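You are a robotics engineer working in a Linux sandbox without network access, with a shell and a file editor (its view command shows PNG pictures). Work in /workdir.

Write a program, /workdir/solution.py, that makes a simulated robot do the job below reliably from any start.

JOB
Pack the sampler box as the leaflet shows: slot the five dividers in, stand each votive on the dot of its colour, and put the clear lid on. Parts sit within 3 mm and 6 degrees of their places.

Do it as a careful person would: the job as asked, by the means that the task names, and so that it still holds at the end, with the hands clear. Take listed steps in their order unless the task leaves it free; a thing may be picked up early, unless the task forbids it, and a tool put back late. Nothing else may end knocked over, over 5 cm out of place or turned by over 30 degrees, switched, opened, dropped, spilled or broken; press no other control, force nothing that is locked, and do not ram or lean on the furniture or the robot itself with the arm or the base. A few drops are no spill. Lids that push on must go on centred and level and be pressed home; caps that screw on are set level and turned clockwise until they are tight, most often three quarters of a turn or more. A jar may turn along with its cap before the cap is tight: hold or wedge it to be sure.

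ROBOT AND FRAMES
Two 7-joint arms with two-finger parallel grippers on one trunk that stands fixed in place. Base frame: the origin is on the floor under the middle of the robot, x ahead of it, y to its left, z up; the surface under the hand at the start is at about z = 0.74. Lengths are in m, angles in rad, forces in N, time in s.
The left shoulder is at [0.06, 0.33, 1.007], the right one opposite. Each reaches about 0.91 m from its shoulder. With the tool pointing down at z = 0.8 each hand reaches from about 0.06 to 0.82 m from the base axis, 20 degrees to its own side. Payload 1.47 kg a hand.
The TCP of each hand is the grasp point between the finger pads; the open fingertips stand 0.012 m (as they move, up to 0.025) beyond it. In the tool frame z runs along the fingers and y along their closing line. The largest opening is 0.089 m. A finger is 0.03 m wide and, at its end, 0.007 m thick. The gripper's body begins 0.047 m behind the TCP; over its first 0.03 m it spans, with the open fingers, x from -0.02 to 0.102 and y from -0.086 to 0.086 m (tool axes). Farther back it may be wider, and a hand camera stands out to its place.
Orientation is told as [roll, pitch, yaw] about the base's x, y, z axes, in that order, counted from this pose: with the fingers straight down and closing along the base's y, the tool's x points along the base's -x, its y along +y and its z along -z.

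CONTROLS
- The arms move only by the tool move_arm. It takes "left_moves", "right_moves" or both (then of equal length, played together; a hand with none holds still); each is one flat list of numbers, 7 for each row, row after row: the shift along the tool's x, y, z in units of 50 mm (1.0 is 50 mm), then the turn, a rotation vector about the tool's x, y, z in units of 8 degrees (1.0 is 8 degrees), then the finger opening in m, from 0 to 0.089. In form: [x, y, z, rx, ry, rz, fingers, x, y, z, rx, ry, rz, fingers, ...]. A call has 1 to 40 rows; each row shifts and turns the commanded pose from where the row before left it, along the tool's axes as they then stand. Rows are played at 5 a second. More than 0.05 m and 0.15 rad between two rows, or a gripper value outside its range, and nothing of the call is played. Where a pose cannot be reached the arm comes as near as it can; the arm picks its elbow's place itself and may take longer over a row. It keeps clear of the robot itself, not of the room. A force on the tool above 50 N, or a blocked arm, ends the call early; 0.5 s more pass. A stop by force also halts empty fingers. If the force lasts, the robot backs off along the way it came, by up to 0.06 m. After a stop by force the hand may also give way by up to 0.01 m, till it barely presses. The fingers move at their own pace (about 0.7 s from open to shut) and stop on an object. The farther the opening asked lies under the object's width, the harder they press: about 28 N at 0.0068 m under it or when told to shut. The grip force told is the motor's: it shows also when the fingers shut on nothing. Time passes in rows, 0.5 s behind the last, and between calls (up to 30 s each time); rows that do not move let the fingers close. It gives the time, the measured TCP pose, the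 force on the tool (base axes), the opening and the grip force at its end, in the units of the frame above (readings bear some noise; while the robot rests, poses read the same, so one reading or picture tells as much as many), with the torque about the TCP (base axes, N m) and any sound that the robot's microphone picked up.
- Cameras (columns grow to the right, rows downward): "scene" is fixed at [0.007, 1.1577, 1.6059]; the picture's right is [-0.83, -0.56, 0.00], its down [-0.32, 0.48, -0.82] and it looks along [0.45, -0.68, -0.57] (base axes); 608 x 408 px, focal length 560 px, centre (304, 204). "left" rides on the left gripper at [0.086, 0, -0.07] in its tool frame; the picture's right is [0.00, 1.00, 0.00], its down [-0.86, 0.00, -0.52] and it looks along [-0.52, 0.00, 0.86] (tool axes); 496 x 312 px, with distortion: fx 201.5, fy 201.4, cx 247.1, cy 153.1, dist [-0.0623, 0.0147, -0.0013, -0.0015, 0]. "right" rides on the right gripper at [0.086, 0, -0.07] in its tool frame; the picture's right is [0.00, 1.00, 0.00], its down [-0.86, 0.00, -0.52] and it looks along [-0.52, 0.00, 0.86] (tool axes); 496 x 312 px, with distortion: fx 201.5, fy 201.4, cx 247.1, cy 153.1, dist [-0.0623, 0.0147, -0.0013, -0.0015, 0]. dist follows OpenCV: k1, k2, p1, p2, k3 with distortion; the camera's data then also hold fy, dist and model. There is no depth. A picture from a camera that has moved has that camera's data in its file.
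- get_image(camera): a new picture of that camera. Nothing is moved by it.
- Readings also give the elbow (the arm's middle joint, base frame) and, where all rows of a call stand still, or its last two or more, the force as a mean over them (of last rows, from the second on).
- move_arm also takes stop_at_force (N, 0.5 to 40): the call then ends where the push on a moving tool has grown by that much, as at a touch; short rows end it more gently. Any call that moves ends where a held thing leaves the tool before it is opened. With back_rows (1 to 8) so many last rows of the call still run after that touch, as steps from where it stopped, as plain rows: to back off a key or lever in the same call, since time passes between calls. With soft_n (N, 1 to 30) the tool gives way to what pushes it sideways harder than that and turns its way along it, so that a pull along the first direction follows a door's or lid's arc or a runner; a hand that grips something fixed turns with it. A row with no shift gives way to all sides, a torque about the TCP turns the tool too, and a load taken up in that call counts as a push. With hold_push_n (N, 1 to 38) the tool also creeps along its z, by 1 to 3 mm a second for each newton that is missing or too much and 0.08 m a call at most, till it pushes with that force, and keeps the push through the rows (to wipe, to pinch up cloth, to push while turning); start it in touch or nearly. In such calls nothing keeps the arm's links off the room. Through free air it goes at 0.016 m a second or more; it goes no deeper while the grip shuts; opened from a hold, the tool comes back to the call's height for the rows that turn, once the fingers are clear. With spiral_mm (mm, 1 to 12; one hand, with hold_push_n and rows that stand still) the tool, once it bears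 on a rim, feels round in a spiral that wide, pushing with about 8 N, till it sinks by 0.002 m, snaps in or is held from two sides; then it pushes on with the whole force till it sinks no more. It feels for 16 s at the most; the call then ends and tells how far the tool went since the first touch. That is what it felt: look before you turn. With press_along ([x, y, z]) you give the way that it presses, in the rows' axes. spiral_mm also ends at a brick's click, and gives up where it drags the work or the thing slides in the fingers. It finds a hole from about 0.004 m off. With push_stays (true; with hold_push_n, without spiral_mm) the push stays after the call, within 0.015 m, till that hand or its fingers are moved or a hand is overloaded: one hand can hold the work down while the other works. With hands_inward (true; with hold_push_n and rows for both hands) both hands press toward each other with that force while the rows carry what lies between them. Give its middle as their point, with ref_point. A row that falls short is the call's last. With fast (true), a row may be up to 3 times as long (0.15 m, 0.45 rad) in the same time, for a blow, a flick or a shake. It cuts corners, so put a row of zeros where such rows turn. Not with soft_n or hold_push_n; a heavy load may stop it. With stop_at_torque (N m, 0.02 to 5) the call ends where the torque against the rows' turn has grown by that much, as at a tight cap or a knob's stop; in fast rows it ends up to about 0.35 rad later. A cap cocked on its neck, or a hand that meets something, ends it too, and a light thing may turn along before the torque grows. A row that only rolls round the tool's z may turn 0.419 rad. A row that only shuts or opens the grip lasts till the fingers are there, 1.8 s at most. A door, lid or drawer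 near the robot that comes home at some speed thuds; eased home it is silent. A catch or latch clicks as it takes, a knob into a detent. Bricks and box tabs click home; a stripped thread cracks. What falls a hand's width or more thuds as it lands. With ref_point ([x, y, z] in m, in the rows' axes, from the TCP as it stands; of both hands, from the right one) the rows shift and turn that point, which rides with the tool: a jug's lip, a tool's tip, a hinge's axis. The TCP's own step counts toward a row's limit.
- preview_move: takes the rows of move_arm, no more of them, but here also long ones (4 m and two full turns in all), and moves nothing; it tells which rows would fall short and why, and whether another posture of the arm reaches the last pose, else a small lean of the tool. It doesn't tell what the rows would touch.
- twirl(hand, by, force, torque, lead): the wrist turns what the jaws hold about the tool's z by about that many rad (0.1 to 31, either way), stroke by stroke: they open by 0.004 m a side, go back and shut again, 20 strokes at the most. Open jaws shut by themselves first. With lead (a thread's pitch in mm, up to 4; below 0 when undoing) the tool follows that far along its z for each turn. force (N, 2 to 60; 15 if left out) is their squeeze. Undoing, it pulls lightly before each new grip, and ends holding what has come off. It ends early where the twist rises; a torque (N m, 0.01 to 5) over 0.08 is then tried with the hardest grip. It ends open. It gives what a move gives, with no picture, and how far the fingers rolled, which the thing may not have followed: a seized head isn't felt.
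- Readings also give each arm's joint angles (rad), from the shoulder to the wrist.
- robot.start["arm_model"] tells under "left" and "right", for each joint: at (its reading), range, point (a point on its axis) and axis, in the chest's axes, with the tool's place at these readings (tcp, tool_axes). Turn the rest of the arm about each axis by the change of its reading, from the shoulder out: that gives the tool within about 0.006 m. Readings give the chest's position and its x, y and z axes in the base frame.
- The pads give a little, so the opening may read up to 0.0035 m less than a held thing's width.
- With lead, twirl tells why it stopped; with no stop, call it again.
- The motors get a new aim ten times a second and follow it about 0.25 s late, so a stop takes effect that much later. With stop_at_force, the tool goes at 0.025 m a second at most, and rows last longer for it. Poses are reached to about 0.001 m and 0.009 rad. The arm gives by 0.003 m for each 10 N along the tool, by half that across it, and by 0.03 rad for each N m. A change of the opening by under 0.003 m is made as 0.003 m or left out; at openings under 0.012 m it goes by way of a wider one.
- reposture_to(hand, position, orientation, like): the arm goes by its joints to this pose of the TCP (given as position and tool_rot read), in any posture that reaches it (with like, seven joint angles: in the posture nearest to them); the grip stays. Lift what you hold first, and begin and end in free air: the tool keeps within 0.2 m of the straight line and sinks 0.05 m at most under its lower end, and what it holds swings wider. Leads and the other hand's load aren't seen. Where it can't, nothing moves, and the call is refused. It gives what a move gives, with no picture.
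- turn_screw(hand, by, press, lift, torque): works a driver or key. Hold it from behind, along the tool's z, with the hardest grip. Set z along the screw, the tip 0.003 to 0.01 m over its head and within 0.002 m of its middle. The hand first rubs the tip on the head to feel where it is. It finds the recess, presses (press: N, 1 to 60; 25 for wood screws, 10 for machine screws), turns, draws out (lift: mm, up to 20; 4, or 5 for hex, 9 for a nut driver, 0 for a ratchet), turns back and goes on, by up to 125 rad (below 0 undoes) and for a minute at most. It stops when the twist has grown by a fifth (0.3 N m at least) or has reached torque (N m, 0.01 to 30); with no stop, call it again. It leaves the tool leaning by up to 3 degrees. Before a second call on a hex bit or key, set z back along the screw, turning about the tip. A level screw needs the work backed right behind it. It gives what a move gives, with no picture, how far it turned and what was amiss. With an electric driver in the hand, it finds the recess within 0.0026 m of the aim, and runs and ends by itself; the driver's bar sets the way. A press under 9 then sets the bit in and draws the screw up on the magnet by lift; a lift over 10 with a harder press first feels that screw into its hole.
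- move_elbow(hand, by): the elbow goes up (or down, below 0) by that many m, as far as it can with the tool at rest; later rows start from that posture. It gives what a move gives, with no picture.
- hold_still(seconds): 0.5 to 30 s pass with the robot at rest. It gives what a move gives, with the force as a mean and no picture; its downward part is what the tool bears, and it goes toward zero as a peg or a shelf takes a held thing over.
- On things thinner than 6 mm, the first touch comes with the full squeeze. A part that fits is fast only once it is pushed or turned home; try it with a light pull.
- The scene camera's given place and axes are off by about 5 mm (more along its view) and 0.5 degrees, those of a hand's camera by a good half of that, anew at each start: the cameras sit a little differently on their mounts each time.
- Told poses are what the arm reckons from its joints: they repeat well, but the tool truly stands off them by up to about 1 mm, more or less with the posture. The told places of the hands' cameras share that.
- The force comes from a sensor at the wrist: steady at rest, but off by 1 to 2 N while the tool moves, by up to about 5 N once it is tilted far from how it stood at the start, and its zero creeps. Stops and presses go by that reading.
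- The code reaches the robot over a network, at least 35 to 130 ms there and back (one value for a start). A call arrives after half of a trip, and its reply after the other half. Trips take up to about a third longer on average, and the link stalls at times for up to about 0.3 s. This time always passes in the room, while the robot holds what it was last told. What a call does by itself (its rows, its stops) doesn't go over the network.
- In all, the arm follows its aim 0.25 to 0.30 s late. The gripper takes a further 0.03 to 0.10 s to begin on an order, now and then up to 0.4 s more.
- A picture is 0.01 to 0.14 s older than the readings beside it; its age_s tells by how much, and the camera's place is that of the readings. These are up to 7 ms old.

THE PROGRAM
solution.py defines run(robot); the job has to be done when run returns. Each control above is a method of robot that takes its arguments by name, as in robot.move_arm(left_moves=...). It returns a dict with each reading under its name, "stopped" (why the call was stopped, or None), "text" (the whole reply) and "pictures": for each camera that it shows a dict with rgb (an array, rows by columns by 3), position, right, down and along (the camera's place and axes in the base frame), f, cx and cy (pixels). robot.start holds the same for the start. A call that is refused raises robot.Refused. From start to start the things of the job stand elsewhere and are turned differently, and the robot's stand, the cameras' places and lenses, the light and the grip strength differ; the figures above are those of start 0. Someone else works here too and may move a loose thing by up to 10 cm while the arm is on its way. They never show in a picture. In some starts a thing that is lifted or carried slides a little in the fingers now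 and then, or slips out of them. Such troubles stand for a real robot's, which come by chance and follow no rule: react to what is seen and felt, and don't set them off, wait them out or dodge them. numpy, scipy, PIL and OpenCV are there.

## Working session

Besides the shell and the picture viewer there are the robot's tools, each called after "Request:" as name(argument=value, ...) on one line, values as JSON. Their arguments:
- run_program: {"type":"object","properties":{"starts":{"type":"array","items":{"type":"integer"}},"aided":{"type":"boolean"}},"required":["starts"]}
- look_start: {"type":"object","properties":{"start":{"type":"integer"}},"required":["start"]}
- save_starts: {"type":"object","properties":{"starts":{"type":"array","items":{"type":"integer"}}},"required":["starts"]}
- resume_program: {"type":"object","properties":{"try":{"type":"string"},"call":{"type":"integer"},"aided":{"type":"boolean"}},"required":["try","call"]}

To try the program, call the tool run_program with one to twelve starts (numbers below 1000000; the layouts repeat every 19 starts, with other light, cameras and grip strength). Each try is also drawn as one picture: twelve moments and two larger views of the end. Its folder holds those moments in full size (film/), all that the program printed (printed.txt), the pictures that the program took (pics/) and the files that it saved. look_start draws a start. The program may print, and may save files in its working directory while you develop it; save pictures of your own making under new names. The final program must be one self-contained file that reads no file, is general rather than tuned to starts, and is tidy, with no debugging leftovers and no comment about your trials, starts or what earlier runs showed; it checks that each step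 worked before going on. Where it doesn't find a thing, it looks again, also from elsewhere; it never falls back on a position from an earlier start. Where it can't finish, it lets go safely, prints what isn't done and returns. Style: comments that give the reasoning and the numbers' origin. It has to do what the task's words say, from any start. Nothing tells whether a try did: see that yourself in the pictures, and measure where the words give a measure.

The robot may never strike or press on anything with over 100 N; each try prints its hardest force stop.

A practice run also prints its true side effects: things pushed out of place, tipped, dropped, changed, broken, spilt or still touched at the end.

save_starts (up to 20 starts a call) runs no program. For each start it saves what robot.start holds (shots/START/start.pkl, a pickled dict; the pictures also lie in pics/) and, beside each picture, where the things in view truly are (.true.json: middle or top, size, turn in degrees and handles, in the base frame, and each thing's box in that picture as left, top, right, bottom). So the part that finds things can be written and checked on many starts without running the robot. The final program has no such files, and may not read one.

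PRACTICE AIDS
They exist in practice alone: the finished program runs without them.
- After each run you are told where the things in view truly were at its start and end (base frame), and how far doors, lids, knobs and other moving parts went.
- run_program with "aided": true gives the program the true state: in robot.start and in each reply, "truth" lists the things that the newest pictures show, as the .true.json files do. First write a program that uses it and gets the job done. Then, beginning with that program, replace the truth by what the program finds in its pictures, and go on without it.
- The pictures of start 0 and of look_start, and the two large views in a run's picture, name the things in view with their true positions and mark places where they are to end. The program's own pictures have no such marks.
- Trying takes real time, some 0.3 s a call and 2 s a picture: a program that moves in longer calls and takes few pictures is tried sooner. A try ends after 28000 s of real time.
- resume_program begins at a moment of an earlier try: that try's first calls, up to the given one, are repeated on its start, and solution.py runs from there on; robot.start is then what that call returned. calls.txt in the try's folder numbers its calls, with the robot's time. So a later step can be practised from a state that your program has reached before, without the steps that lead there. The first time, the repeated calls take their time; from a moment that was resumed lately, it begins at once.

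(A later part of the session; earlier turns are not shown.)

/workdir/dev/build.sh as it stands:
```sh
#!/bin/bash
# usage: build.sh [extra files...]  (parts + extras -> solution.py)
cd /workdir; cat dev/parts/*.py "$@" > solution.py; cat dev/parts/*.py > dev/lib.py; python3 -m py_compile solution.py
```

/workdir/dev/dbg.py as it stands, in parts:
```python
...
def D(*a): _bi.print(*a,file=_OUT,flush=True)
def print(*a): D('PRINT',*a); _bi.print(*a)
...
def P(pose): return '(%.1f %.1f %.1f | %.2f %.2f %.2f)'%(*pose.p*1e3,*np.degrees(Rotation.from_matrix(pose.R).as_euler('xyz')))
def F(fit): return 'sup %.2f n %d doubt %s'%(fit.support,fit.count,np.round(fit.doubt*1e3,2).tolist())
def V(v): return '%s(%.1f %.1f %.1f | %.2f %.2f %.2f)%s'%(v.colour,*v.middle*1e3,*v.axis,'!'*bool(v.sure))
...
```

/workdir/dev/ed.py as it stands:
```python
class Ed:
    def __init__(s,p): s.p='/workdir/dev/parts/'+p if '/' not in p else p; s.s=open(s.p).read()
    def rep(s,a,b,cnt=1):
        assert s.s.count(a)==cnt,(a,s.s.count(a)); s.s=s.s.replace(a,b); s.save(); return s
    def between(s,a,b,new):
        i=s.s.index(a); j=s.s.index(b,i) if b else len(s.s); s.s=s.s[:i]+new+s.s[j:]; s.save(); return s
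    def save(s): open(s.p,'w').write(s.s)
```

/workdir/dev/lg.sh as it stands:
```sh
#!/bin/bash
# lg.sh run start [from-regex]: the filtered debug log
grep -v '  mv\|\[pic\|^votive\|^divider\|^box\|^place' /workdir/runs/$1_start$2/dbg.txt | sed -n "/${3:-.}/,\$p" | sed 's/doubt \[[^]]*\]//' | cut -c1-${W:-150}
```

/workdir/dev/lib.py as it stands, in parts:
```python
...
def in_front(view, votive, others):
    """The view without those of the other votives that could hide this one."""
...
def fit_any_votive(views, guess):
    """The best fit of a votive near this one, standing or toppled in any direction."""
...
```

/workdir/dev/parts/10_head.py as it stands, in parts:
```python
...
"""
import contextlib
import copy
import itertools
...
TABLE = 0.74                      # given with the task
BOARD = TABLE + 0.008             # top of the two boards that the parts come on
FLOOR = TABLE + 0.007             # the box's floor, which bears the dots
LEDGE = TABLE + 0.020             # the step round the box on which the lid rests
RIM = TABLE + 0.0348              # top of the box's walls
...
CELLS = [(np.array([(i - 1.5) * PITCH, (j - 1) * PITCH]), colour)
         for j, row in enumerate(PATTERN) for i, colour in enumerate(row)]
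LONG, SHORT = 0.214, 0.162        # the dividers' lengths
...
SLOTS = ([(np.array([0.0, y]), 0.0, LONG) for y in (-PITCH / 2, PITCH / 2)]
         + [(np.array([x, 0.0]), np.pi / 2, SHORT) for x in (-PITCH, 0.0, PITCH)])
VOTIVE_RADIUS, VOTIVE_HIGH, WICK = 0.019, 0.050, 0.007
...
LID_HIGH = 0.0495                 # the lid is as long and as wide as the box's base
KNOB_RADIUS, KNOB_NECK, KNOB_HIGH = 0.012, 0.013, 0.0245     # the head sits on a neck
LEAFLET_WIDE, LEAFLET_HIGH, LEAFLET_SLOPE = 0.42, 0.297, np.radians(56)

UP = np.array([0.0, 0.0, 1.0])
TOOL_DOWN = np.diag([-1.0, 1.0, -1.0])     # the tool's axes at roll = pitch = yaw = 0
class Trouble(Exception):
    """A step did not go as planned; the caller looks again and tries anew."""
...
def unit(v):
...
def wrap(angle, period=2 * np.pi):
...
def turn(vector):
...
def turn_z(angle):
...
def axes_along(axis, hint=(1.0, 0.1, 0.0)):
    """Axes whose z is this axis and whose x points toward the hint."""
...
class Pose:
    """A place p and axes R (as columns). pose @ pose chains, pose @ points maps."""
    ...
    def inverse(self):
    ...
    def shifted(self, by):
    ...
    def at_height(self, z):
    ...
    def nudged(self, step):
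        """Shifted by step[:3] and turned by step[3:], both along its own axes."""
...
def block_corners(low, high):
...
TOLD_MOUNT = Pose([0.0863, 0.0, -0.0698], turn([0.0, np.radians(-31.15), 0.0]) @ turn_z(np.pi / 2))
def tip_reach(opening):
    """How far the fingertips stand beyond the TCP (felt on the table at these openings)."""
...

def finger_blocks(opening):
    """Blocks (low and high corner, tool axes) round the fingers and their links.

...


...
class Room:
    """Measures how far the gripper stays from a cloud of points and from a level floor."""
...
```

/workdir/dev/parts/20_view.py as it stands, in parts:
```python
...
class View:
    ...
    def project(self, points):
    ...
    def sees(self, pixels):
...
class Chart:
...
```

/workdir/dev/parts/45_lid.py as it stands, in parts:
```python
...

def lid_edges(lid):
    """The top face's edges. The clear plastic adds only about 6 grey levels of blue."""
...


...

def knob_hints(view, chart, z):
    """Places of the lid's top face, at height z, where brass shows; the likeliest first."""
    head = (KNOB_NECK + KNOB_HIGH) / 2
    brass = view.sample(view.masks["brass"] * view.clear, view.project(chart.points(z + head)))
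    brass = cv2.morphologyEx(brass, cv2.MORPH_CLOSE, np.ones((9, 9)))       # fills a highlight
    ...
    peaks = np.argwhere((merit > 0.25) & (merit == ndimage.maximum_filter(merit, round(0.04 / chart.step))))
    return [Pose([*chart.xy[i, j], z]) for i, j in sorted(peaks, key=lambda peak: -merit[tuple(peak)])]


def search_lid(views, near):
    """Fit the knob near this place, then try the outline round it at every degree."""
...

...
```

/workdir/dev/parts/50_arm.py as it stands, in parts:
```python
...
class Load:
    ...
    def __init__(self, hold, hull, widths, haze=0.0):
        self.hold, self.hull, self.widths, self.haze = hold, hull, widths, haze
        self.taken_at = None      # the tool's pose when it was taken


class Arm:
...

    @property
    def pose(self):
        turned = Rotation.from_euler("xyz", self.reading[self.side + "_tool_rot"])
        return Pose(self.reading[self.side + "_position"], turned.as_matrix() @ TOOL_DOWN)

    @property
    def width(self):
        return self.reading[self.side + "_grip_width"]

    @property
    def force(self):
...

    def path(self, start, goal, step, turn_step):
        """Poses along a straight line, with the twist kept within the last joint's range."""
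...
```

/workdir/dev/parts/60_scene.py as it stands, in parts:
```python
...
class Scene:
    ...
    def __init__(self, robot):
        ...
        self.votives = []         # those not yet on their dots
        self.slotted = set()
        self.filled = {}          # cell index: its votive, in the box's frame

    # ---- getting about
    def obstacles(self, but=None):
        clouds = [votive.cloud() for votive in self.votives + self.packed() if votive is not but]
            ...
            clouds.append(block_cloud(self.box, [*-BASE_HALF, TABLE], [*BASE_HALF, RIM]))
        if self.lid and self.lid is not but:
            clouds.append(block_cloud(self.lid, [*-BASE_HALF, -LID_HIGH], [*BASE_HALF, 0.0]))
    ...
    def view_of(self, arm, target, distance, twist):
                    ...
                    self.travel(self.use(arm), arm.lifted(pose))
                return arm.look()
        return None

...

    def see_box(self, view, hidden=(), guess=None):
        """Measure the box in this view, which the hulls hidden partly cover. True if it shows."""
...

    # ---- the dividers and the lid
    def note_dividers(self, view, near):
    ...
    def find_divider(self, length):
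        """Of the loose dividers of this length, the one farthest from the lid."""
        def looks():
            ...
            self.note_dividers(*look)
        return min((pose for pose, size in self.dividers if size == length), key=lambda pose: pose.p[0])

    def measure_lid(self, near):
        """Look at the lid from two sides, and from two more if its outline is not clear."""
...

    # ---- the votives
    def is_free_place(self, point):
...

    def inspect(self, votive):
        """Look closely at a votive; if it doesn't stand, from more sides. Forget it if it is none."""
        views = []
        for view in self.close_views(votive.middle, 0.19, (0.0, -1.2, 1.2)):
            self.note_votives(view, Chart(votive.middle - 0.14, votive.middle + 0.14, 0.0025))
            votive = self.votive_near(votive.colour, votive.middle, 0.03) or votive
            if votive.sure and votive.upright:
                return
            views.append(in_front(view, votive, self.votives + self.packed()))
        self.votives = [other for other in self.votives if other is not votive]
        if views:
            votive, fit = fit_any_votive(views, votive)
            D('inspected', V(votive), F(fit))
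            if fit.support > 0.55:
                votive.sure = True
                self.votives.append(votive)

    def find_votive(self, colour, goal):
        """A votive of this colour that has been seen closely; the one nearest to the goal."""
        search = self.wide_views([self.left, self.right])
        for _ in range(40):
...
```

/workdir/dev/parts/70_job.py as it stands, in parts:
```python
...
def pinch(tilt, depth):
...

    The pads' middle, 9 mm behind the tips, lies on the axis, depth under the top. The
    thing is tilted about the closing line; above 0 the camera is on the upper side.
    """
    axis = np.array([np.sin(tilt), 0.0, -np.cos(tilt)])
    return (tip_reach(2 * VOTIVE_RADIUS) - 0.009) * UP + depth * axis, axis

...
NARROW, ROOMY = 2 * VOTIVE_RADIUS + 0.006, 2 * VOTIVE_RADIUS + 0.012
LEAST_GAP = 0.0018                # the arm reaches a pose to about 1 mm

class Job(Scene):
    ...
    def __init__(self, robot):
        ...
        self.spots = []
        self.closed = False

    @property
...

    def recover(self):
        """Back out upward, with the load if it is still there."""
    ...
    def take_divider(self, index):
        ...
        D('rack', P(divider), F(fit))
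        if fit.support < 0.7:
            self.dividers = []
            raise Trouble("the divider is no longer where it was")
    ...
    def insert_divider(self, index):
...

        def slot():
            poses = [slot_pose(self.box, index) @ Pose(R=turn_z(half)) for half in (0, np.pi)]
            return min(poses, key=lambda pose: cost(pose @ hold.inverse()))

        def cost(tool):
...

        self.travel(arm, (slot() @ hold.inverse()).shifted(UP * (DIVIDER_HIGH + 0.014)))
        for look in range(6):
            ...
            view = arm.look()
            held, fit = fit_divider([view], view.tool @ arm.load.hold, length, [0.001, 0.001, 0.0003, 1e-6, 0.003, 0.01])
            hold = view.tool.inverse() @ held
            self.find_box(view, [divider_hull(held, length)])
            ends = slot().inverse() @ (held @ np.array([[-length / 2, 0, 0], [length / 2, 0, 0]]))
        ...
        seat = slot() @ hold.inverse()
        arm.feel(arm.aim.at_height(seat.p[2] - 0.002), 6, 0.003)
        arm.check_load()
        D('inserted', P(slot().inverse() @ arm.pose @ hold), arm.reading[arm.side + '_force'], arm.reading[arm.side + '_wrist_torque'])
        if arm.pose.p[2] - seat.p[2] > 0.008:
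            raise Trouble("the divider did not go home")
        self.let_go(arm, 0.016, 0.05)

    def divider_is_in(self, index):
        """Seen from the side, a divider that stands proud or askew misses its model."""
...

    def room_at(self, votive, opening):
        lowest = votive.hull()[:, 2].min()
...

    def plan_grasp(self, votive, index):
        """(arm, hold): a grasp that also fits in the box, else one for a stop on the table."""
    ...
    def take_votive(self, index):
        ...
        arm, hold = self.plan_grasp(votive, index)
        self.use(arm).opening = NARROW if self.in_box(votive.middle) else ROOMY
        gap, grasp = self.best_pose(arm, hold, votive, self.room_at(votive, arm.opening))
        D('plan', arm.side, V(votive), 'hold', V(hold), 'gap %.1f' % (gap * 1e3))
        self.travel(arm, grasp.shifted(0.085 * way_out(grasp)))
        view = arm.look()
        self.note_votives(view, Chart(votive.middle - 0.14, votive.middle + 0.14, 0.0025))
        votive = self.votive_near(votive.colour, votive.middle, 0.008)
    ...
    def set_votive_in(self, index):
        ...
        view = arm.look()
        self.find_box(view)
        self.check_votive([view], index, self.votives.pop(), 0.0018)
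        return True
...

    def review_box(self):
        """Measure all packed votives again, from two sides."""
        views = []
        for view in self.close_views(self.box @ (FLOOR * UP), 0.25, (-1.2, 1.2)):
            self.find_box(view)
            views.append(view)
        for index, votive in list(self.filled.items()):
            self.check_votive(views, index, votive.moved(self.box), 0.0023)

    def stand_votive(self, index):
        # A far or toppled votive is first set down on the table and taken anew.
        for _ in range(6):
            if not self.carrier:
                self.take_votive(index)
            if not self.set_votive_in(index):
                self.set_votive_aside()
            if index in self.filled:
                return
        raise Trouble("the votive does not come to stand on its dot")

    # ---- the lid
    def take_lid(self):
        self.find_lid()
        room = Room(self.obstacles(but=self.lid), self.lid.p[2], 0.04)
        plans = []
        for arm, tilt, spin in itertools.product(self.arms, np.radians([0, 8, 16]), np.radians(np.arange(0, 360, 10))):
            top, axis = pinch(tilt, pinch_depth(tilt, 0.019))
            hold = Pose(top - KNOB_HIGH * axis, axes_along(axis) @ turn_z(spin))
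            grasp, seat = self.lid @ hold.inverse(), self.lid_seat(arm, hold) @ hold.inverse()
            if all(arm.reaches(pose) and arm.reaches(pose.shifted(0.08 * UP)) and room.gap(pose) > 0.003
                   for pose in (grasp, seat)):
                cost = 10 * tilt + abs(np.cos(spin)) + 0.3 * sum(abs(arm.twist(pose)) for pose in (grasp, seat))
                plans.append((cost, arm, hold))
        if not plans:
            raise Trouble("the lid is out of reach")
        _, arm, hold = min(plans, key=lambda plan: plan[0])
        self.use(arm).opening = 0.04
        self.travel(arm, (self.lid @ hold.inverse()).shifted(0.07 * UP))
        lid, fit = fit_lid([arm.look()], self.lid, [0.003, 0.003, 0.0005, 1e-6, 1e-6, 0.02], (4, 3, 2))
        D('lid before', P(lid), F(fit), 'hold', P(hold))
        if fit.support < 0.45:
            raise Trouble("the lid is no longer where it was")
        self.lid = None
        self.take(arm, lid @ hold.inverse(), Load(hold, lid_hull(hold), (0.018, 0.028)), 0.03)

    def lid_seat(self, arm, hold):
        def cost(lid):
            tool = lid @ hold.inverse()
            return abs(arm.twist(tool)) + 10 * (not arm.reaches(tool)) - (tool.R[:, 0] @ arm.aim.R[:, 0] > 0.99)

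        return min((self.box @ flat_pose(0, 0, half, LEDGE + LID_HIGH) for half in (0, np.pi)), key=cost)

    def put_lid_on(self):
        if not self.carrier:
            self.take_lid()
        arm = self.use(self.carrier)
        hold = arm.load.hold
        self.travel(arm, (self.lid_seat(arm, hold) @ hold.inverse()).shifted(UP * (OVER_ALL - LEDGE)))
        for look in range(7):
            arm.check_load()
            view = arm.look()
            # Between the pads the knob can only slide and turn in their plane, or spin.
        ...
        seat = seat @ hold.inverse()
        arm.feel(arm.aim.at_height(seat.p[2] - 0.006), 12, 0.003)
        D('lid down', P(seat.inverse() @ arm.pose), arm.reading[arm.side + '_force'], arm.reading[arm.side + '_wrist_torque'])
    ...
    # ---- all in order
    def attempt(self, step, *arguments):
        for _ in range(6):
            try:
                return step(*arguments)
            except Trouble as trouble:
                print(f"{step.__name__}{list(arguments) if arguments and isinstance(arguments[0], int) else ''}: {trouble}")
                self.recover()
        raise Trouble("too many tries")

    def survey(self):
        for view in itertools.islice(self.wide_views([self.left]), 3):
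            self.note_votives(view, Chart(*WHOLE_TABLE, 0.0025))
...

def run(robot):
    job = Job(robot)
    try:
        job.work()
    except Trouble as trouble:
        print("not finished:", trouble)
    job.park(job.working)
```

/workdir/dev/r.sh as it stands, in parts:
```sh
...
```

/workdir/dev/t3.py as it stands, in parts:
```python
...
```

```bash
cd /workdir/dev; python3 - <<'EOF'
import sys; sys.path.insert(0,'/workdir/dev')
from ed import Ed
e=Ed('50_arm.py')
e.rep('''        self.taken_at = None      # the tool's pose when it was taken
''','''        self.taken_at = None      # the tool's pose when it was taken
        self.troubles = 0         # how often something has gone wrong with it in this grip
''')
e=Ed('45_lid.py')
e.between('def search_lid(',None,'''def crossing(views, points):
    """The point nearest to each camera's line of sight to its point, and how far they miss it."""
    rays = [unit(point - view.camera.p) for view, point in zip(views, points)]
    across = np.concatenate([np.eye(3) - np.outer(ray, ray) for ray in rays])
    offsets = np.concatenate([part @ point for part, point in zip(np.split(across, len(rays)), points)])
    point = np.linalg.lstsq(across, offsets, rcond=None)[0]
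    return point, np.linalg.norm(across @ point - offsets)


def search_lid(views, head, most_tilt):
    """Fit the knob's head near this point, then try the outline round it at every turn and tilt."""
    hang = Pose(-HEAD_HEIGHT * UP)
    fit = Fit(views, lambda x, view: knob_edges(Pose(head + x) @ hang, view), np.zeros(3), [0.004] * 3, (6, 4, 3, 2))
    blues = [cv2.GaussianBlur(view.rgb[..., 2], (0, 0), 0.6) for view in views]
    strips = np.array([edges.points + np.linspace(-0.003, 0.003, 5)[:, None, None] * edges.outward
                       for edges in lid_edges(Pose())])

    def score(lid):
        total = 0
        for view, blue in zip(views, blues):
            pixels = view.project(lid @ strips)
            light = ndimage.uniform_filter1d(view.sample(blue, pixels), 15, axis=2)
            step = np.max(light[:, :-2] - light[:, 2:], axis=1)
            # Steps much stronger than the plastic's belong to other things.
            total += np.sum((step > 2.5) & (step < 25) & view.sees(pixels[:, 2]))
        return total

    # Steps of 1.5 and 3 degrees keep the outline within the strips.
    steps = np.arange(-8, 9) * np.radians(3)
    tilts = [turn([a, b, 0.0]) for a in steps for b in steps if np.hypot(a, b) <= most_tilt]
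    lids = [Pose(head + fit.x, tilt @ turn_z(yaw)) @ hang for tilt in tilts for yaw in np.radians(np.arange(0, 180, 1.5))]
    freedom = 0.03 if most_tilt else 1e-6
    fits = [fit_lid(views, lid, [0.002, 0.002, 0.002, freedom, freedom, 0.02], (4, 3, 2, 2))
            for lid in sorted(lids, key=score)[-5:]]
    return max(fits, key=lambda pair: pair[1].support)


''')
e.rep('''    """Places of the lid's top face, at height z, where brass shows; the likeliest first."""
    head = (KNOB_NECK + KNOB_HIGH) / 2
    brass = view.sample(view.masks["brass"] * view.clear, view.project(chart.points(z + head)))''',
'''    """Points at height z where a knob's brass head shows; the likeliest first."""
    brass = view.sample(view.masks["brass"] * view.clear, view.project(chart.points(z)))''')
e.rep('''[Pose([*chart.xy[i, j], z]) for''','''[np.r_[chart.xy[i, j], z] for''')
e=Ed('10_head.py')
e.rep('''LEAFLET_WIDE, ''','''HEAD_HEIGHT = (KNOB_NECK + KNOB_HIGH) / 2
LEAFLET_WIDE, ''')
e=Ed('60_scene.py')
e.between('    def measure_lid(','    # ---- the votives','''    def measure_lid(self, head):
        """Look at the knob from two sides, and from more if the lid's outline is not clear."""
        views, hints = [], []
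        for view in self.close_views(head - HEAD_HEIGHT * UP, 0.21, (-1.3, 1.3, 0.0, -2.2)):
            places = knob_hints(view, Chart(head - 0.13, head + 0.13, 0.002), head[2])
            if not places:
                continue
            views.append(view)
            hints.append(min(places, key=lambda place: np.linalg.norm(place - head)))
            point, miss = crossing(views[-2:], hints[-2:])
            if len(views) < 2 or miss > 0.01 or not 0.03 < point[2] - TABLE < 0.16:
                continue
            # A lid that has fallen may lie askew on the rack or on the box.
            for most_tilt in (0.0, np.radians(24)):
                lid, fit = search_lid(views[-2:], point, most_tilt)
                D('lid', P(lid), F(fit))
                if fit.support > 0.5:
                    return lid
        return None

    def find_lid(self):
        def hints():
            if self.lid:
                yield self.lid @ (HEAD_HEIGHT * UP)
            for view in self.wide_views([self.right, self.left]):
                places = knob_hints(view, Chart(*WHOLE_TABLE, 0.002), BOARD + LID_HIGH + HEAD_HEIGHT)
                yield from [place for place in places if self.is_free_place(place)][:2]

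        self.lid = next(filter(None, map(self.measure_lid, hints())), None)
        if not self.lid:
            raise Trouble("the lid is nowhere to be seen")

''')
e.between('    def inspect(','    def find_votive(','''    def inspect(self, votive):
        """Look closely at a votive; if it doesn't stand, from more sides. None if it is none."""
        views = []
        for view in self.close_views(votive.middle, 0.19, (0.0, -1.2, 1.2)):
            self.note_votives(view, Chart(votive.middle - 0.14, votive.middle + 0.14, 0.0025))
            votive = self.votive_near(votive.colour, votive.middle, 0.03) or votive
            if votive.sure and votive.upright:
                return votive
            views.append(in_front(view, votive, self.votives + self.packed()))
        self.votives = [other for other in self.votives if other is not votive]
        if views:
            votive, fit = fit_any_votive(views, votive)
            D('inspected', V(votive), F(fit))
            if fit.support > 0.55:
                votive.sure = True
                self.votives.append(votive)
                return votive
        return None

''')
e.rep('''    def see_box(self, view, hidden=(), guess=None):''','''    def see_box(self, view, hidden=(), guess=None):''')
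e.rep('''        return min((pose for pose, size in self.dividers if size == length), key=lambda pose: pose.p[0])
''','''        return min((pose for pose, size in self.dividers if size == length),
                   key=lambda pose: (not self.in_box(pose.p), pose.p[0]))
''')
e.rep('''"""Of the loose dividers of this length, the one farthest from the lid."""''','''"""Of the loose dividers of this length, one that is in the box, else the farthest from the lid."""''')

e=Ed('70_job.py')
e.between('    def recover(self):','    # ---- the dividers','''    def put_back(self, arm):
        """Set the load down where it was taken."""
        load, out = arm.load, way_out(arm.load.taken_at)
        self.travel(arm, load.taken_at.shifted(0.045 * out))
        arm.feel(load.taken_at.shifted(-0.003 * out), 4)
        self.let_go(arm, load.widths[1] + 0.004, 0.06)

    def recover(self):
        """Back out upward. A load that has given trouble three times is put back, to be taken anew."""
        arm = self.working
        if arm.load and arm.grip(0.0) < arm.load.widths[0]:
            arm.load = None
            D('LOST', P(arm.pose))
        out = way_out(arm.aim)
        arm.move(arm.aim.shifted(out * (arm.lifted(arm.aim).p[2] - arm.aim.p[2]) / out[2]), step=0.015)
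        if arm.load:
            arm.load.troubles += 1
            if arm.load.troubles >= 3:
                self.put_back(arm)

''')
e.rep('''        if fit.support < 0.7:
            self.dividers = []''','''        if fit.support < 0.8:
            self.dividers = []''')
e.rep('''fit_divider([view], view.tool @ arm.load.hold, length, [''','''measure_divider(view, view.tool @ arm.load.hold, length, [''')
e.between('    def divider_is_in(','    # ---- the votives','''    def check_divider(self, index):
        """Seen from the side, a divider that stands proud or askew misses its model."""
        arm, slot, length = self.working, slot_pose(self.box, index), SLOTS[index][2]
        across = wrap(arm.twist(Pose(slot.p, slot.R @ TOOL_DOWN)) + np.pi / 2, np.pi)
        for view in self.close_views(slot.p, 0.2, (across, across - np.sign(across))):
            self.find_box(view, [divider_hull(slot, length)])
            slot = slot_pose(self.box, index)
            pose, fit = max((fit_divider([view], slot.shifted(rise * UP), length, [0.001, 0.0004, 0.002, 1e-6, 0.02, 0.003])
                             for rise in (0.0, 0.006)), key=lambda pair: pair[1].count)
            D('seat', P(slot.inverse() @ pose), F(fit))
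            if fit.support > 0.6 and np.linalg.norm(pose.p - slot.p) < 0.0025:
                self.slotted.add(index)
                return
        self.dividers.append((pose, length))
        raise Trouble("the divider does not sit in its slot")

    def slot_divider(self, index):
        if not self.carrier:
            self.take_divider(index)
        self.insert_divider(index)
        self.check_divider(index)

''')
e.between('    def plan_grasp(','''        self.use(arm).opening = NARROW if''','''    def plan_direct(self, votive, index):
        """(arm, hold) for a grasp that also fits in the cell, or None."""
        at_start = self.room_at(votive, self.opening_for(votive))
        in_box = Room(self.obstacles(but=votive), BOARD, NARROW)
        plans = []
        for tilt, arm in itertools.product(np.radians([0, 10, 20, -10]), self.arms):
            hold = votive_hold(votive.colour, tilt, pinch_depth(tilt, BOX_REACH))
            gap = self.best_pose(arm, hold, votive, at_start)[0]
            if gap > LEAST_GAP:
                gap = min(gap, self.best_pose(arm, hold, self.on_dot(index), in_box)[0])
            if gap > LEAST_GAP:
                plans.append((min(gap, 0.0035) - 0.002 * abs(tilt) - 0.0006 * (arm is not self.working), arm, hold))
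        return max(plans, key=lambda plan: plan[0])[1:] if plans else None

    def plan_aside(self, votive):
        """(arm, hold) for a grasp with which the votive can be stood, or else laid, on the table."""
        at_start = self.room_at(votive, self.opening_for(votive))
        plans = []
        for arm, tilt, depth in itertools.product(self.arms, np.radians(np.arange(-40, 150, 10)),
                                                  [0.010] if votive.upright else [0.022, 0.012, 0.034, 0.043]):
            hold = votive_hold(votive.colour, tilt, depth)
            gap = self.best_pose(arm, hold, votive, at_start)[0]
            if gap > LEAST_GAP:   # the left arm has no wall beside it
                plans.append((min(gap, 0.006) - 0.002 * abs(tilt) + 0.002 * (arm is self.left), arm, hold))
        plans.sort(key=lambda plan: -plan[0])
        if plans and not self.spots:
            self.spots = self.bare_spots(self.nearer_arms(votive.middle)[0])
        for lying, (_, arm, hold) in itertools.product((False, True), plans):
            if next(self.set_down_poses(arm, hold, lying), None):
                return arm, hold
        return None

    def choose_votive(self, index):
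        """(votive, arm, hold): a votive for this cell, or else one that stands in its way."""
        colour = CELLS[index][1]
        first = self.find_votive(colour, self.on_dot(index).middle)
        near = sorted(self.votives, key=lambda votive: np.linalg.norm(votive.middle - first.middle))
        for seen in ([votive for votive in near if votive.colour == colour]
                     + [votive for votive in near[:4] if votive.colour != colour]):
            votive = self.votive_near(seen.colour, seen.middle, 0.02)     # each look renews the list
            if votive and not votive.sure:
                votive = self.inspect(votive)
            plan = votive and (votive.colour == colour and self.plan_direct(votive, index) or self.plan_aside(votive))
            if plan:
                return self.votive_near(votive.colour, votive.middle, 0.02) or votive, *plan
        raise Trouble(f"the {colour} votive can't be taken where it is")

    def take_votive(self, index):
        self.spots = []
        votive, arm, hold = self.choose_votive(index)
''')
e.rep('''        self.use(arm).opening = NARROW if self.in_box(votive.middle) else ROOMY
''','''        self.use(arm).opening = self.opening_for(votive)
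''')
e.rep('''    def room_at(self, votive, opening):''','''    def opening_for(self, votive):
        return NARROW if self.in_box(votive.middle) else ROOMY

    def room_at(self, votive, opening):''')
e.rep('''        D('plan', arm.side, V(votive), 'hold', V(hold), 'gap %.1f' % (gap * 1e3))
''','''        D('plan', arm.side, V(votive), 'hold', V(hold), 'gap %.1f' % (gap * 1e3))
        if not grasp:
            raise Trouble("the votive is out of reach")
''')
e.rep('''        self.votives.append(votive)
        self.spots = []
''','''        self.votives.append(votive)
''')
e.rep('''            if not self.set_votive_in(index):
''','''            if self.carrier.load.hold.colour != CELLS[index][1] or not self.set_votive_in(index):
''')
e.rep('''Load(hold, lid_hull(hold), (0.018, 0.028))''','''Load(hold, lid_hull(hold), (0.018, 0.028), LID_HAZE)''')
e.rep('''        self.lid = None
        self.take(arm, lid @ hold.inverse(),''','''        self.lid = lid
        self.take(arm, lid @ hold.inverse(),''')
e.rep('''            self.find_box(view)
            seat = self.lid_seat''','''            self.find_box(view, [held @ block_corners([-KNOB_RADIUS, -KNOB_RADIUS, 0], [KNOB_RADIUS, KNOB_RADIUS, KNOB_HIGH])])
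            seat = self.lid_seat''')
e.rep('''        arm.feel(arm.aim.at_height(seat.p[2] - 0.006), 12, 0.003)''','''        arm.feel(arm.aim.at_height(seat.p[2] - 0.012), 10, 0.003)''')
e.between('    def attempt(self','    def survey','''    def attempt(self, step, *arguments):
        for _ in range(8):
            try:
                return step(*arguments)
            except Trouble as trouble:
                print(f"{step.__name__}: {trouble}")
                with contextlib.suppress(Trouble):    # the next try begins by rising as well
                    self.recover()
        raise Trouble("too many tries")

''')
e.between('def run(robot):',None,'''def run(robot):
    job = Job(robot)
    try:
        job.work()
    except Trouble as trouble:
        print("not finished:", trouble)
        with contextlib.suppress(Trouble):
            if job.carrier:
                job.put_back(job.carrier)
    with contextlib.suppress(Trouble):
        job.park(job.working)
''')
e=Ed('10_head.py')
e.rep('''KNOB_RADIUS, KNOB_NECK''','''LID_HAZE = 0.25                   # the share of white that it adds to what is seen through it
KNOB_RADIUS, KNOB_NECK''')
e=Ed('60_scene.py')
e.rep('''        if self.lid and self.lid is not but:''','''        if self.lid and self.lid is not but and not any(arm.load and arm.load.haze for arm in self.arms):''')
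EOF
./build.sh dev/dbg.py; ls ../runs/016_start3; W=150 ./lg.sh 016 3 '^lid' | head -20;  grep -n 'measure_lid' ../runs/016_start3/dbg.txt | head -12 | cut -c1-90
```

```text
calls.txt
dbg.txt
film
film.png
log.pkl
pics
printed.txt
solution.py
lid (728.2 -373.2 798.8 | 0.00 0.00 86.40) sup 0.39 n 265 
lid (728.5 -373.1 798.3 | 0.00 0.00 89.86) sup 0.81 n 623 
lid before (729.2 -373.5 798.5 | 0.00 0.00 89.89) sup 0.71 n 278  hold (0.0 0.0 30.1 | 180.00 0.00 -84.29)
held lid (-0.8 -0.1 29.4 | 179.77 -0.45 -84.27) sup 0.81 n 225  rel (1.0 0.3 53.9 | -0.36 0.29 0.18)
PRINT put_lid_on: the box is nowhere to be seen
held lid (1.0 -2.0 29.0 | -178.56 0.20 -83.35) sup 0.51 n 137  rel (0.8 -1.2 55.5 | 1.41 -0.20 -0.82)
PRINT put_lid_on: the box is nowhere to be seen
held lid (-0.7 -3.8 28.4 | 178.22 -1.56 -83.29) sup 0.53 n 145  rel (3.2 0.9 55.3 | -1.92 1.63 -0.75)
PRINT put_lid_on: the right arm: stopped in row 10 (right hand): the held thing left the tool; the commanded pose is now the measured one
LOST (480.4 -422.4 1020.0 | 179.89 0.06 40.48)
lid (484.7 -426.1 799.0 | 0.00 0.00 118.53) sup 0.30 n 223 
lid (484.6 -426.1 799.2 | -0.00 -0.00 118.71) sup 0.34 n 255 
lid (484.7 -426.2 799.7 | -0.00 0.00 121.40) sup 0.36 n 276 
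lid (484.6 -426.1 798.7 | 0.00 0.00 118.20) sup 0.33 n 245 
lid (484.3 -426.3 798.9 | 0.00 -0.00 118.50) sup 0.30 n 229 
lid (484.6 -426.4 799.4 | -0.00 0.00 121.23) sup 0.36 n 270 
lid (484.6 -426.2 799.1 | 0.00 -0.00 118.59) sup 0.30 n 220 
lid (484.6 -426.0 799.3 | -0.00 -0.00 118.75) sup 0.34 n 253 
lid (484.2 -426.1 799.0 | 0.00 -0.00 110.03) sup 0.19 n 144 
lid (484.7 -426.5 798.8 | 0.00 0.00 118.04) sup 0.36 n 266 
853:  [pic 133 right view_of/<genexpr>/measure_lid t=894 cpu=104]
855:  [pic 134 right view_of/<genexpr>/measure_lid t=900 cpu=104]
858:  [pic 135 right view_of/<genexpr>/measure_lid t=906 cpu=105]
1050:  [pic 204 right view_of/<genexpr>/measure_lid t=1291 cpu=149]
1052:  [pic 205 right view_of/<genexpr>/measure_lid t=1296 cpu=149]
1055:  [pic 206 right view_of/<genexpr>/measure_lid t=1301 cpu=150]
1058:  [pic 207 right view_of/<genexpr>/measure_lid t=1307 cpu=150]
1063:  [pic 209 right view_of/<genexpr>/measure_lid t=1317 cpu=151]
1065:  [pic 210 right view_of/<genexpr>/measure_lid t=1323 cpu=151]
1068:  [pic 211 right view_of/<genexpr>/measure_lid t=1327 cpu=152]
1071:  [pic 212 right view_of/<genexpr>/measure_lid t=1333 cpu=152]
1076:  [pic 214 right view_of/<genexpr>/measure_lid t=1344 cpu=153]
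```

```bash
cd /workdir/dev; ./r.sh <<'EOF'
from t3 import *
import time
def test(L,ks,head):
    views=[mk(L[k]) for k in ks]; head=np.array(head)
    hints=[min(knob_hints(v,Chart(head-.13,head+.13,.002),head[2]),key=lambda p:np.linalg.norm(p-head)) for v in views]
    point,miss=crossing(views,hints); print(ks,np.round(point*1e3,1),'miss %.1f'%(miss*1e3))
    for mt in (0,np.radians(24)):
        t=time.time(); lid,fit=search_lid(views,point,mt); print('  ',P(lid),'%.2f'%fit.support,fit.count,'%.1fs'%(time.time()-t))
        if fit.support>.5: break
    return views,lid
L=loadr('016',3)
for ks in ((133,134),(134,135)): test(L,ks,[.728,-.373,.816])
for ks in ((204,205),(205,206),(206,207)): views,lid=test(L,ks,[.484,-.426,.816])
ims=[]
for v in views:
    im=bgr(v,1.5)
    for e in lid_edges(lid): dots(im,v,e.points[::6],1.5)
    ims.append(im)
cv2.imwrite('/workdir/v/a.png',np.hstack(ims))
EOF
```

```text
(133, 134) [ 728. -373.  816.] miss 0.0
   (728.4 -373.0 798.6 | -0.00 0.00 89.92) 0.75 503 0.7s
(134, 135) [ 728.4 -373.4  813.7] miss 1.1
   (728.5 -373.2 798.4 | 0.00 0.00 89.86) 0.81 621 0.6s
(204, 205) [ 484.6 -425.   812.9] miss 1.1
   (485.3 -426.8 797.9 | -0.00 -0.00 118.52) 0.31 227 0.4s
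   (486.1 -425.0 799.5 | -6.53 0.24 123.73) 0.76 567 13.6s
(205, 206) [ 484.9 -425.5  812.2] miss 0.6
   (484.6 -426.0 799.3 | -0.00 -0.00 118.63) 0.35 267 0.4s
   (486.1 -425.2 799.4 | -6.50 0.25 123.81) 0.75 566 10.6s
(206, 207) [ 486. -426.  816.] miss 0.0
   (484.7 -426.1 799.9 | -0.00 0.00 121.41) 0.36 274 0.4s
   (486.4 -425.0 799.7 | -6.39 0.09 123.70) 0.69 534 11.9s
```

View /workdir/v/a.png

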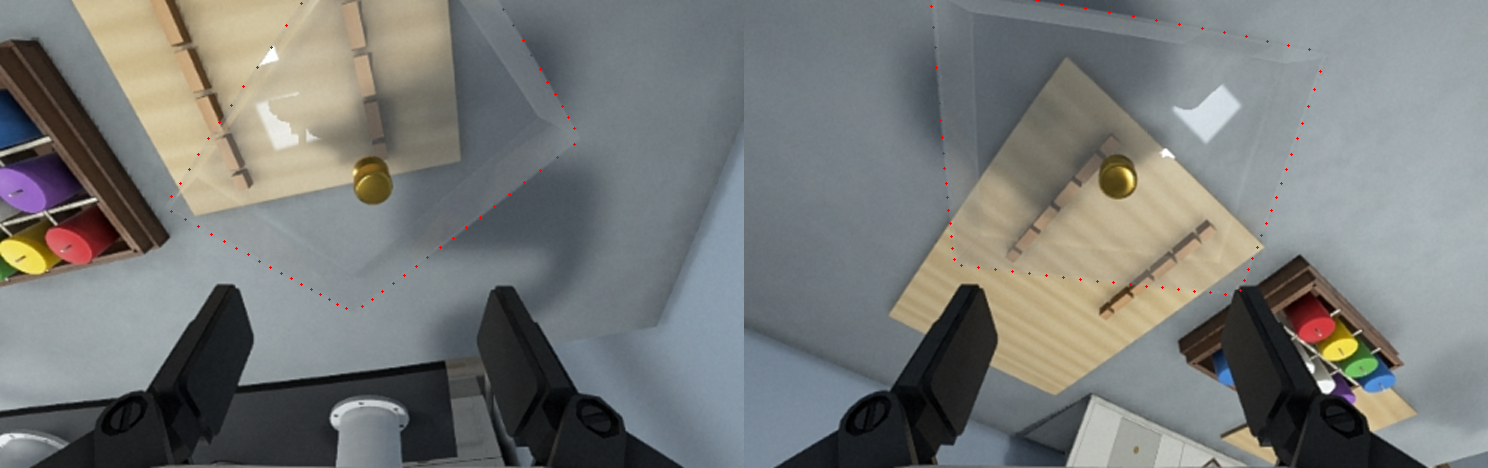

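```bash
cd /workdir/dev; python3 - <<'EOF'
import sys; sys.path.insert(0,'/workdir/dev')
from ed import Ed
e=Ed('45_lid.py')
e.rep('''    freedom = 0.03 if most_tilt else 1e-6
    fits = [fit_lid(views, lid, [0.002, 0.002, 0.002, freedom, freedom, 0.02], (4, 3, 2, 2))
''','''    fits = [fit_lid(views, lid, [0.002, 0.002, 0.002, 0.02, 0.02, 0.02], (4, 3, 2, 2))
''')
e.rep('''def knob_hints(''','''def fit_held_lid(view, hold):
    """Between the pads the knob can only slide and turn in their plane, or spin a little."""
    pads = view.tool @ Pose(PADS)

    def fitted(slide, tilt):
        lid = pads.nudged([0, 0, slide, 0, tilt, 0]) @ pads.inverse() @ view.tool @ hold
        return fit_lid([view], lid, [0.001, 0.0001, 0.0005, 0.001, 0.005, 0.01], pivot=pads)

    as_taken = fitted(0.0, 0.0)
    if as_taken[1].support > 0.65:
        return as_taken
    slid = max(itertools.starmap(fitted, itertools.product(np.arange(7) * 0.0015, np.radians(np.arange(-6, 7)))),
               key=lambda pair: pair[1].support)
    return slid if slid[1].support > as_taken[1].support + 0.1 else as_taken


def knob_hints(''')
e.rep('''def lid_edges(lid):''','''def knob_hull(lid):
    return lid @ block_corners([-KNOB_RADIUS, -KNOB_RADIUS, 0.0], [KNOB_RADIUS, KNOB_RADIUS, KNOB_HIGH])


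def lid_edges(lid):''')
e=Ed('10_head.py')
e.rep('''def finger_blocks(opening):''','''PADS = (tip_reach(2 * VOTIVE_RADIUS) - 0.009) * UP        # their middle is 9 mm behind the tips


def finger_blocks(opening):''')
e=Ed('70_job.py')
e.rep('''    The pads' middle, 9 mm behind the tips, lies on the axis, depth under the top. The
    thing is tilted about the closing line; above 0 the camera is on the upper side.''','''    The pads' middle lies on the axis, depth under the top. The thing is tilted about
    the closing line; above 0 the camera is on the upper side.''')
e.rep('''(tip_reach(2 * VOTIVE_RADIUS) - 0.009) * UP + depth''','''PADS + depth''')
e.rep('''        self.closed = False
''','''        self.lid_home = None      # where the lid was first taken
        self.closed = False
        self.reviewed = False     # whether all votives have been measured since the box was last touched
''')
e.between('''            held, fit = measure_divider(view, view.tool''','''            hold = view.tool.inverse() @ held
''','''            # A long divider shows only a notch, which tells its place less surely than the
            # rack's picture did; it is gone by after a jam.
            if length == SHORT or arm.load.troubles:
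                held, fit = measure_divider(view, view.tool @ arm.load.hold, length, [0.001, *HELD_DIVIDER])
            else:
                held, fit = fit_divider([view], view.tool @ arm.load.hold, length, [1e-6, *HELD_DIVIDER])
''')
e.rep('''LEAST_GAP = 0.0018 ''','''HELD_DIVIDER = [0.001, 0.0003, 1e-6, 0.003, 0.01]         # its play between the pads: y, z, three turns
LEAST_GAP = 0.0018 ''')
e.rep('''        arm.feel(arm.aim.at_height(seat.p[2] - 0.002), 6, 0.003)
''','''        touched = arm.feel(arm.aim.at_height(seat.p[2] - 0.006), 6, 0.003)
''')
e.rep('''        if arm.pose.p[2] - seat.p[2] > 0.008:
            raise Trouble("the divider did not go home")''','''        if not (touched or arm.force[2] > 3) or arm.pose.p[2] - seat.p[2] > 0.008:
            raise Trouble("the divider did not go home")''')
e.between('    def review_box(self):','    # ---- the lid','''    def review_box(self):
        """Measure all packed votives again, from two sides."""
        views, hidden = [], [knob_hull(self.lid)] if self.closed else []
        for view in self.close_views(self.box @ (FLOOR * UP), 0.25, (-1.2, 1.2)):
            self.find_box(view, hidden)
            views.append(view.without(hidden))
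        for index, votive in list(self.filled.items()):
            self.check_votive(views, index, votive.moved(self.box), 0.0028 if self.closed else 0.0023)
        self.reviewed = True

    def stand_votive(self, index):
        """A far or toppled votive is first set down on the table, and then taken anew."""
        self.reviewed = False
        if not self.carrier:
            self.take_votive(index)
        if self.carrier.load.hold.colour != CELLS[index][1] or not self.set_votive_in(index):
            self.set_votive_aside()

''')
e.between('    def take_lid(self):',None,'''    def take_lid(self):
        self.find_lid()
        self.lid_home = self.lid_home or self.lid
        room = Room(self.obstacles(but=self.lid), BOARD, 0.04)
        plans = []
        for arm, tilt, spin in itertools.product(self.arms, np.radians([0, 8, 16]), np.radians(np.arange(0, 360, 10))):
            top, axis = pinch(tilt, pinch_depth(tilt, 0.019))
            hold = Pose(top - KNOB_HIGH * axis, axes_along(axis) @ turn_z(spin))
            grasp, seat = self.lid @ hold.inverse(), self.lid_seat(arm, hold) @ hold.inverse()
            if all(arm.reaches(pose) and arm.reaches(pose.shifted(0.08 * UP)) and room.gap(pose) > 0.003
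                   for pose in (grasp, seat)):
                cost = 10 * tilt + abs(np.cos(spin)) + 0.3 * sum(abs(arm.twist(pose)) for pose in (grasp, seat))
                plans.append((cost, arm, hold))
        if not plans:
            raise Trouble("the lid is out of reach")
        _, arm, hold = min(plans, key=lambda plan: plan[0])
        self.use(arm).opening = 0.04
        self.travel(arm, (self.lid @ hold.inverse()).shifted(0.07 * UP))
        lid, fit = fit_lid([arm.look()], self.lid, [0.003, 0.003, 0.0005, 1e-6, 1e-6, 0.02], (4, 3, 2))
        D('lid before', P(lid), F(fit), 'hold', P(hold))
        if fit.support < 0.45:
            raise Trouble("the lid is no longer where it was")
        self.closed = False
        self.take(arm, lid @ hold.inverse(), Load(hold, lid_hull(hold), (0.018, 0.028), LID_HAZE), 0.03)

    def lid_seat(self, arm, hold):
        return arm.handier(self.box @ Pose((LEDGE + LID_HIGH) * UP), hold)

    def put_lid_on(self):
        if not self.carrier:
            self.take_lid()
            if self.in_box(self.lid.p, 0.1) and self.lid.p[2] > LEDGE + LID_HIGH - 0.005:
                self.reviewed = False     # it lay on the box, so it may have struck the votives
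                return
        arm = self.use(self.carrier)
        hold = arm.load.hold
        self.travel(arm, (self.lid_seat(arm, hold) @ hold.inverse()).shifted(UP * (OVER_ALL - LEDGE)))
        for look in range(7):
            arm.check_load()
            view = arm.look()
            held, fit = fit_held_lid(view, arm.load.hold)
            hold = view.tool.inverse() @ held
            self.find_box(view, [knob_hull(held)])
            seat = self.lid_seat(arm, hold)
            corners = lid_hull(seat.inverse() @ held) - lid_hull(Pose())
            D('held lid', P(hold), F(fit), 'rel', P(seat.inverse() @ held))
            if look and np.abs(corners[::2, :2]).max() < 0.0008:
                break
            arm.move((seat @ hold.inverse()).shifted(UP * (RIM - LEDGE + 0.005)), step=0.012)
        tool = seat @ hold.inverse()
        arm.feel(arm.aim.at_height(tool.p[2] - 0.012), 10, 0.003)
        arm.check_load()
        D('lid down', P(tool.inverse() @ arm.pose), arm.reading[arm.side + '_force'], arm.reading[arm.side + '_wrist_torque'])
        if not -0.004 < arm.pose.p[2] - tool.p[2] < 0.005:
            raise Trouble("the lid did not go down over the rim")
        self.lid = seat
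        self.let_go(arm, 0.04, 0.07)
        view = arm.look(LID_HAZE)
        self.find_box(view, [knob_hull(seat)])
        lid, fit = fit_lid([view], seat, [0.002, 0.002, 0.002, 0.02, 0.02, 0.02])
        D('lid on', P(self.lid_seat(arm, hold).inverse() @ lid), F(fit))
        if fit.support < 0.4 or np.abs(lid_hull(lid) - lid_hull(self.lid_seat(arm, hold))).max() > 0.005:
            raise Trouble("the lid does not sit on the box")
        self.closed, self.reviewed = True, False

    def take_lid_off(self):
        if not self.carrier:
            self.take_lid()
        arm = self.carrier
        self.lid = arm.handier(self.lid_home, arm.load.hold)
        arm.load.taken_at = self.lid @ arm.load.hold.inverse()
        self.put_back(arm)

    # ---- all in order
    def survey(self):
        for view in itertools.islice(self.wide_views([self.left]), 3):
            self.note_votives(view, Chart(*WHOLE_TABLE, 0.0025))
        self.surveyed = True

    def next_step(self):
        """The leaflet's first step that is still open, as (what it does, method, arguments)."""
        for arm in self.arms:
            if arm.mount is TOLD_MOUNT:
                return f"measure the {arm.side} camera", self.calibrate, [arm]
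            if not self.surveyed:
                return "look for the votives", self.survey, []
        for index in sorted(set(range(len(SLOTS))) - self.slotted):
            return f"slot in divider {index + 1}", self.slot_divider, [index]
        empty = sorted(set(range(len(CELLS))) - set(self.filled))
        if self.lid_in_hand and not self.reviewed or self.closed and empty:
            return "take the lid off again", self.take_lid_off, []
        if empty:
            return f"stand votive {empty[0] + 1} ({CELLS[empty[0]][1]}) on its dot", self.stand_votive, empty[:1]
        if not self.reviewed:
            return "check the packed box", self.review_box, []
        return None if self.closed else ("put the lid on", self.put_lid_on, [])

    def work(self):
        """Take step after step. Gives the step that could not be done, if any."""
        for arm in self.arms:
            arm.reposture(arm.posed(*PARKING[arm.side]))
        tries = collections.Counter()
        while step := self.next_step():
            name, method, arguments = step
            tries[name] += 1
            if tries[name] > MOST_TRIES:
                return name
            try:
                method(*arguments)
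            except Trouble as trouble:
                print(f"{name}: {trouble}")
                with contextlib.suppress(Trouble):    # the next try begins by rising as well
                    self.recover()
        return None


def run(robot):
    job = Job(robot)
    failed = job.work()
    with contextlib.suppress(Trouble):
        if job.carrier:
            job.put_back(job.carrier)
    with contextlib.suppress(Trouble):
        job.park(job.working)
    if failed:
        print(f"Not finished: could not {failed}. Dividers in: {len(job.slotted)} of {len(SLOTS)}; "
              f"votives on their dots: {len(job.filled)} of {len(CELLS)}; lid {'on' if job.closed else 'not on'}.")
    else:
        print("The box is packed and closed.")
''')
e.rep('''        self.spots = []
        self.lid_home''','''        self.spots = []
        self.surveyed = False
        self.lid_home''')
e.rep('''LEAST_GAP = 0.0018 ''','''MOST_TRIES = 12                   # for one step; a toppled votive takes three without any trouble
LEAST_GAP = 0.0018 ''')
e.between('''        def slot():
''','''        self.travel(arm, (slot() @''','''        def slot():
            return arm.handier(slot_pose(self.box, index), hold)

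''')
e=Ed('10_head.py')
e.rep('import contextlib\n','import collections\nimport contextlib\n')
e=Ed('50_arm.py')
e.rep('''    def path(self, start''','''    def handier(self, place, hold):
        """This place for a held thing or the same turned by half a turn, whichever suits the arm."""
        def cost(pose):
            tool = pose @ hold.inverse()
            return abs(self.twist(tool)) + 10 * (not self.reaches(tool)) - (tool.R[:, 0] @ self.aim.R[:, 0] > 0.99)

        return min(place, place @ Pose(R=turn_z(np.pi)), key=cost)

    def path(self, start''')
e=Ed('60_scene.py')
e.rep('''not any(arm.load and arm.load.haze for arm in self.arms):''','''not self.lid_in_hand:''')
e.rep('''    # ---- getting about
''','''    @property
    def carrier(self):
        return next((arm for arm in self.arms if arm.load), None)

    @property
    def lid_in_hand(self):
        return bool(self.carrier and self.carrier.load.haze)

    # ---- getting about
''')
e.rep('''        self.slotted = set()
''','''        self.slotted = set()
        self.closed = False
''')
e.rep('''                return arm.look()
''','''                return arm.look(LID_HAZE * self.closed)
''')
e=Ed('70_job.py')
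e.rep('''    @property
    def carrier(self):
        return next((arm for arm in self.arms if arm.load), None)

''','')
e.rep('''        self.closed = False
        self.reviewed = False ''','''        self.reviewed = False ''')
EOF
grep -n 'def posed\|def reposture' -A3 parts/50_arm.py | head -3; ./build.sh dev/dbg.py; python3 -m pyflakes ../solution.py 2>&1 | head
```

```text
74:    def posed(self, point, twist=0.0, lean=0.0):
75-        """The tool at a point with this twist, leaning away from the shoulder."""
76-        bearing = self.bearing(point)
python3.13: No module named pyflakes
```

```bash
cd /workdir/dev; python3 - <<'EOF'
import sys; sys.path.insert(0,'/workdir/dev')
from ed import Ed
e=Ed('60_scene.py')
e.between('    def measure_lid(','    def find_lid(','''    def measure_lid(self, head):
        """Look at the knob from two sides, and from more if the lid's outline is not clear."""
        looks = []
        for view in self.close_views(head - HEAD_HEIGHT * UP, 0.21, (-1.3, 1.3, 0.0, -2.2)):
            looks.append((view, knob_hints(view, Chart(head - 0.13, head + 0.13, 0.002), head[2])[:3]))
            views, hints = zip(*looks[-2:])
            points = [point for point, miss in (crossing(views, pair) for pair in itertools.product(*hints))
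                      if len(views) == 2 and miss < 0.006 and 0.05 < point[2] - TABLE < 0.16]
            # A lid that has fallen may lie askew on the rack or on the box.
            for most_tilt, point in itertools.product((0.0, np.radians(24)), points[:2]):
                lid, fit = search_lid(views, point, most_tilt)
                D('lid', P(lid), F(fit))
                if fit.support > 0.5:
                    return lid
        return None

''')
e=Ed('70_job.py')
e.rep('''            arm.load = None
            D('LOST', P(arm.pose))
''','''            if self.lid_in_hand:
                self.lid = (arm.pose @ arm.load.hold).at_height(BOARD + LID_HIGH)
            arm.load = None
            D('LOST', P(arm.pose))
''')
EOF
./build.sh dev/dbg.py
cat > sm.sh <<'EOF'
#!/bin/bash
# sm.sh run: one short summary for each start of a run
for d in /workdir/runs/$1_start*; do echo "== $(basename $d) $(grep -c '\[pic' $d/dbg.txt) pics $(grep '^cpu' $d/dbg.txt | cut -c1-8)"; grep '^PRINT\|^LOST\|Error' $d/dbg.txt | sed 's/^PRINT //; s/; the commanded pose.*//; s/stopped in row [0-9]* ([a-z ]*): //' | cut -c1-${W:-120} | uniq -c | sed 's/^ *1 /  /; s/^   */  /' | head -${N:-8}; done
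EOF
chmod +x sm.sh
```

```text
(no output)
```

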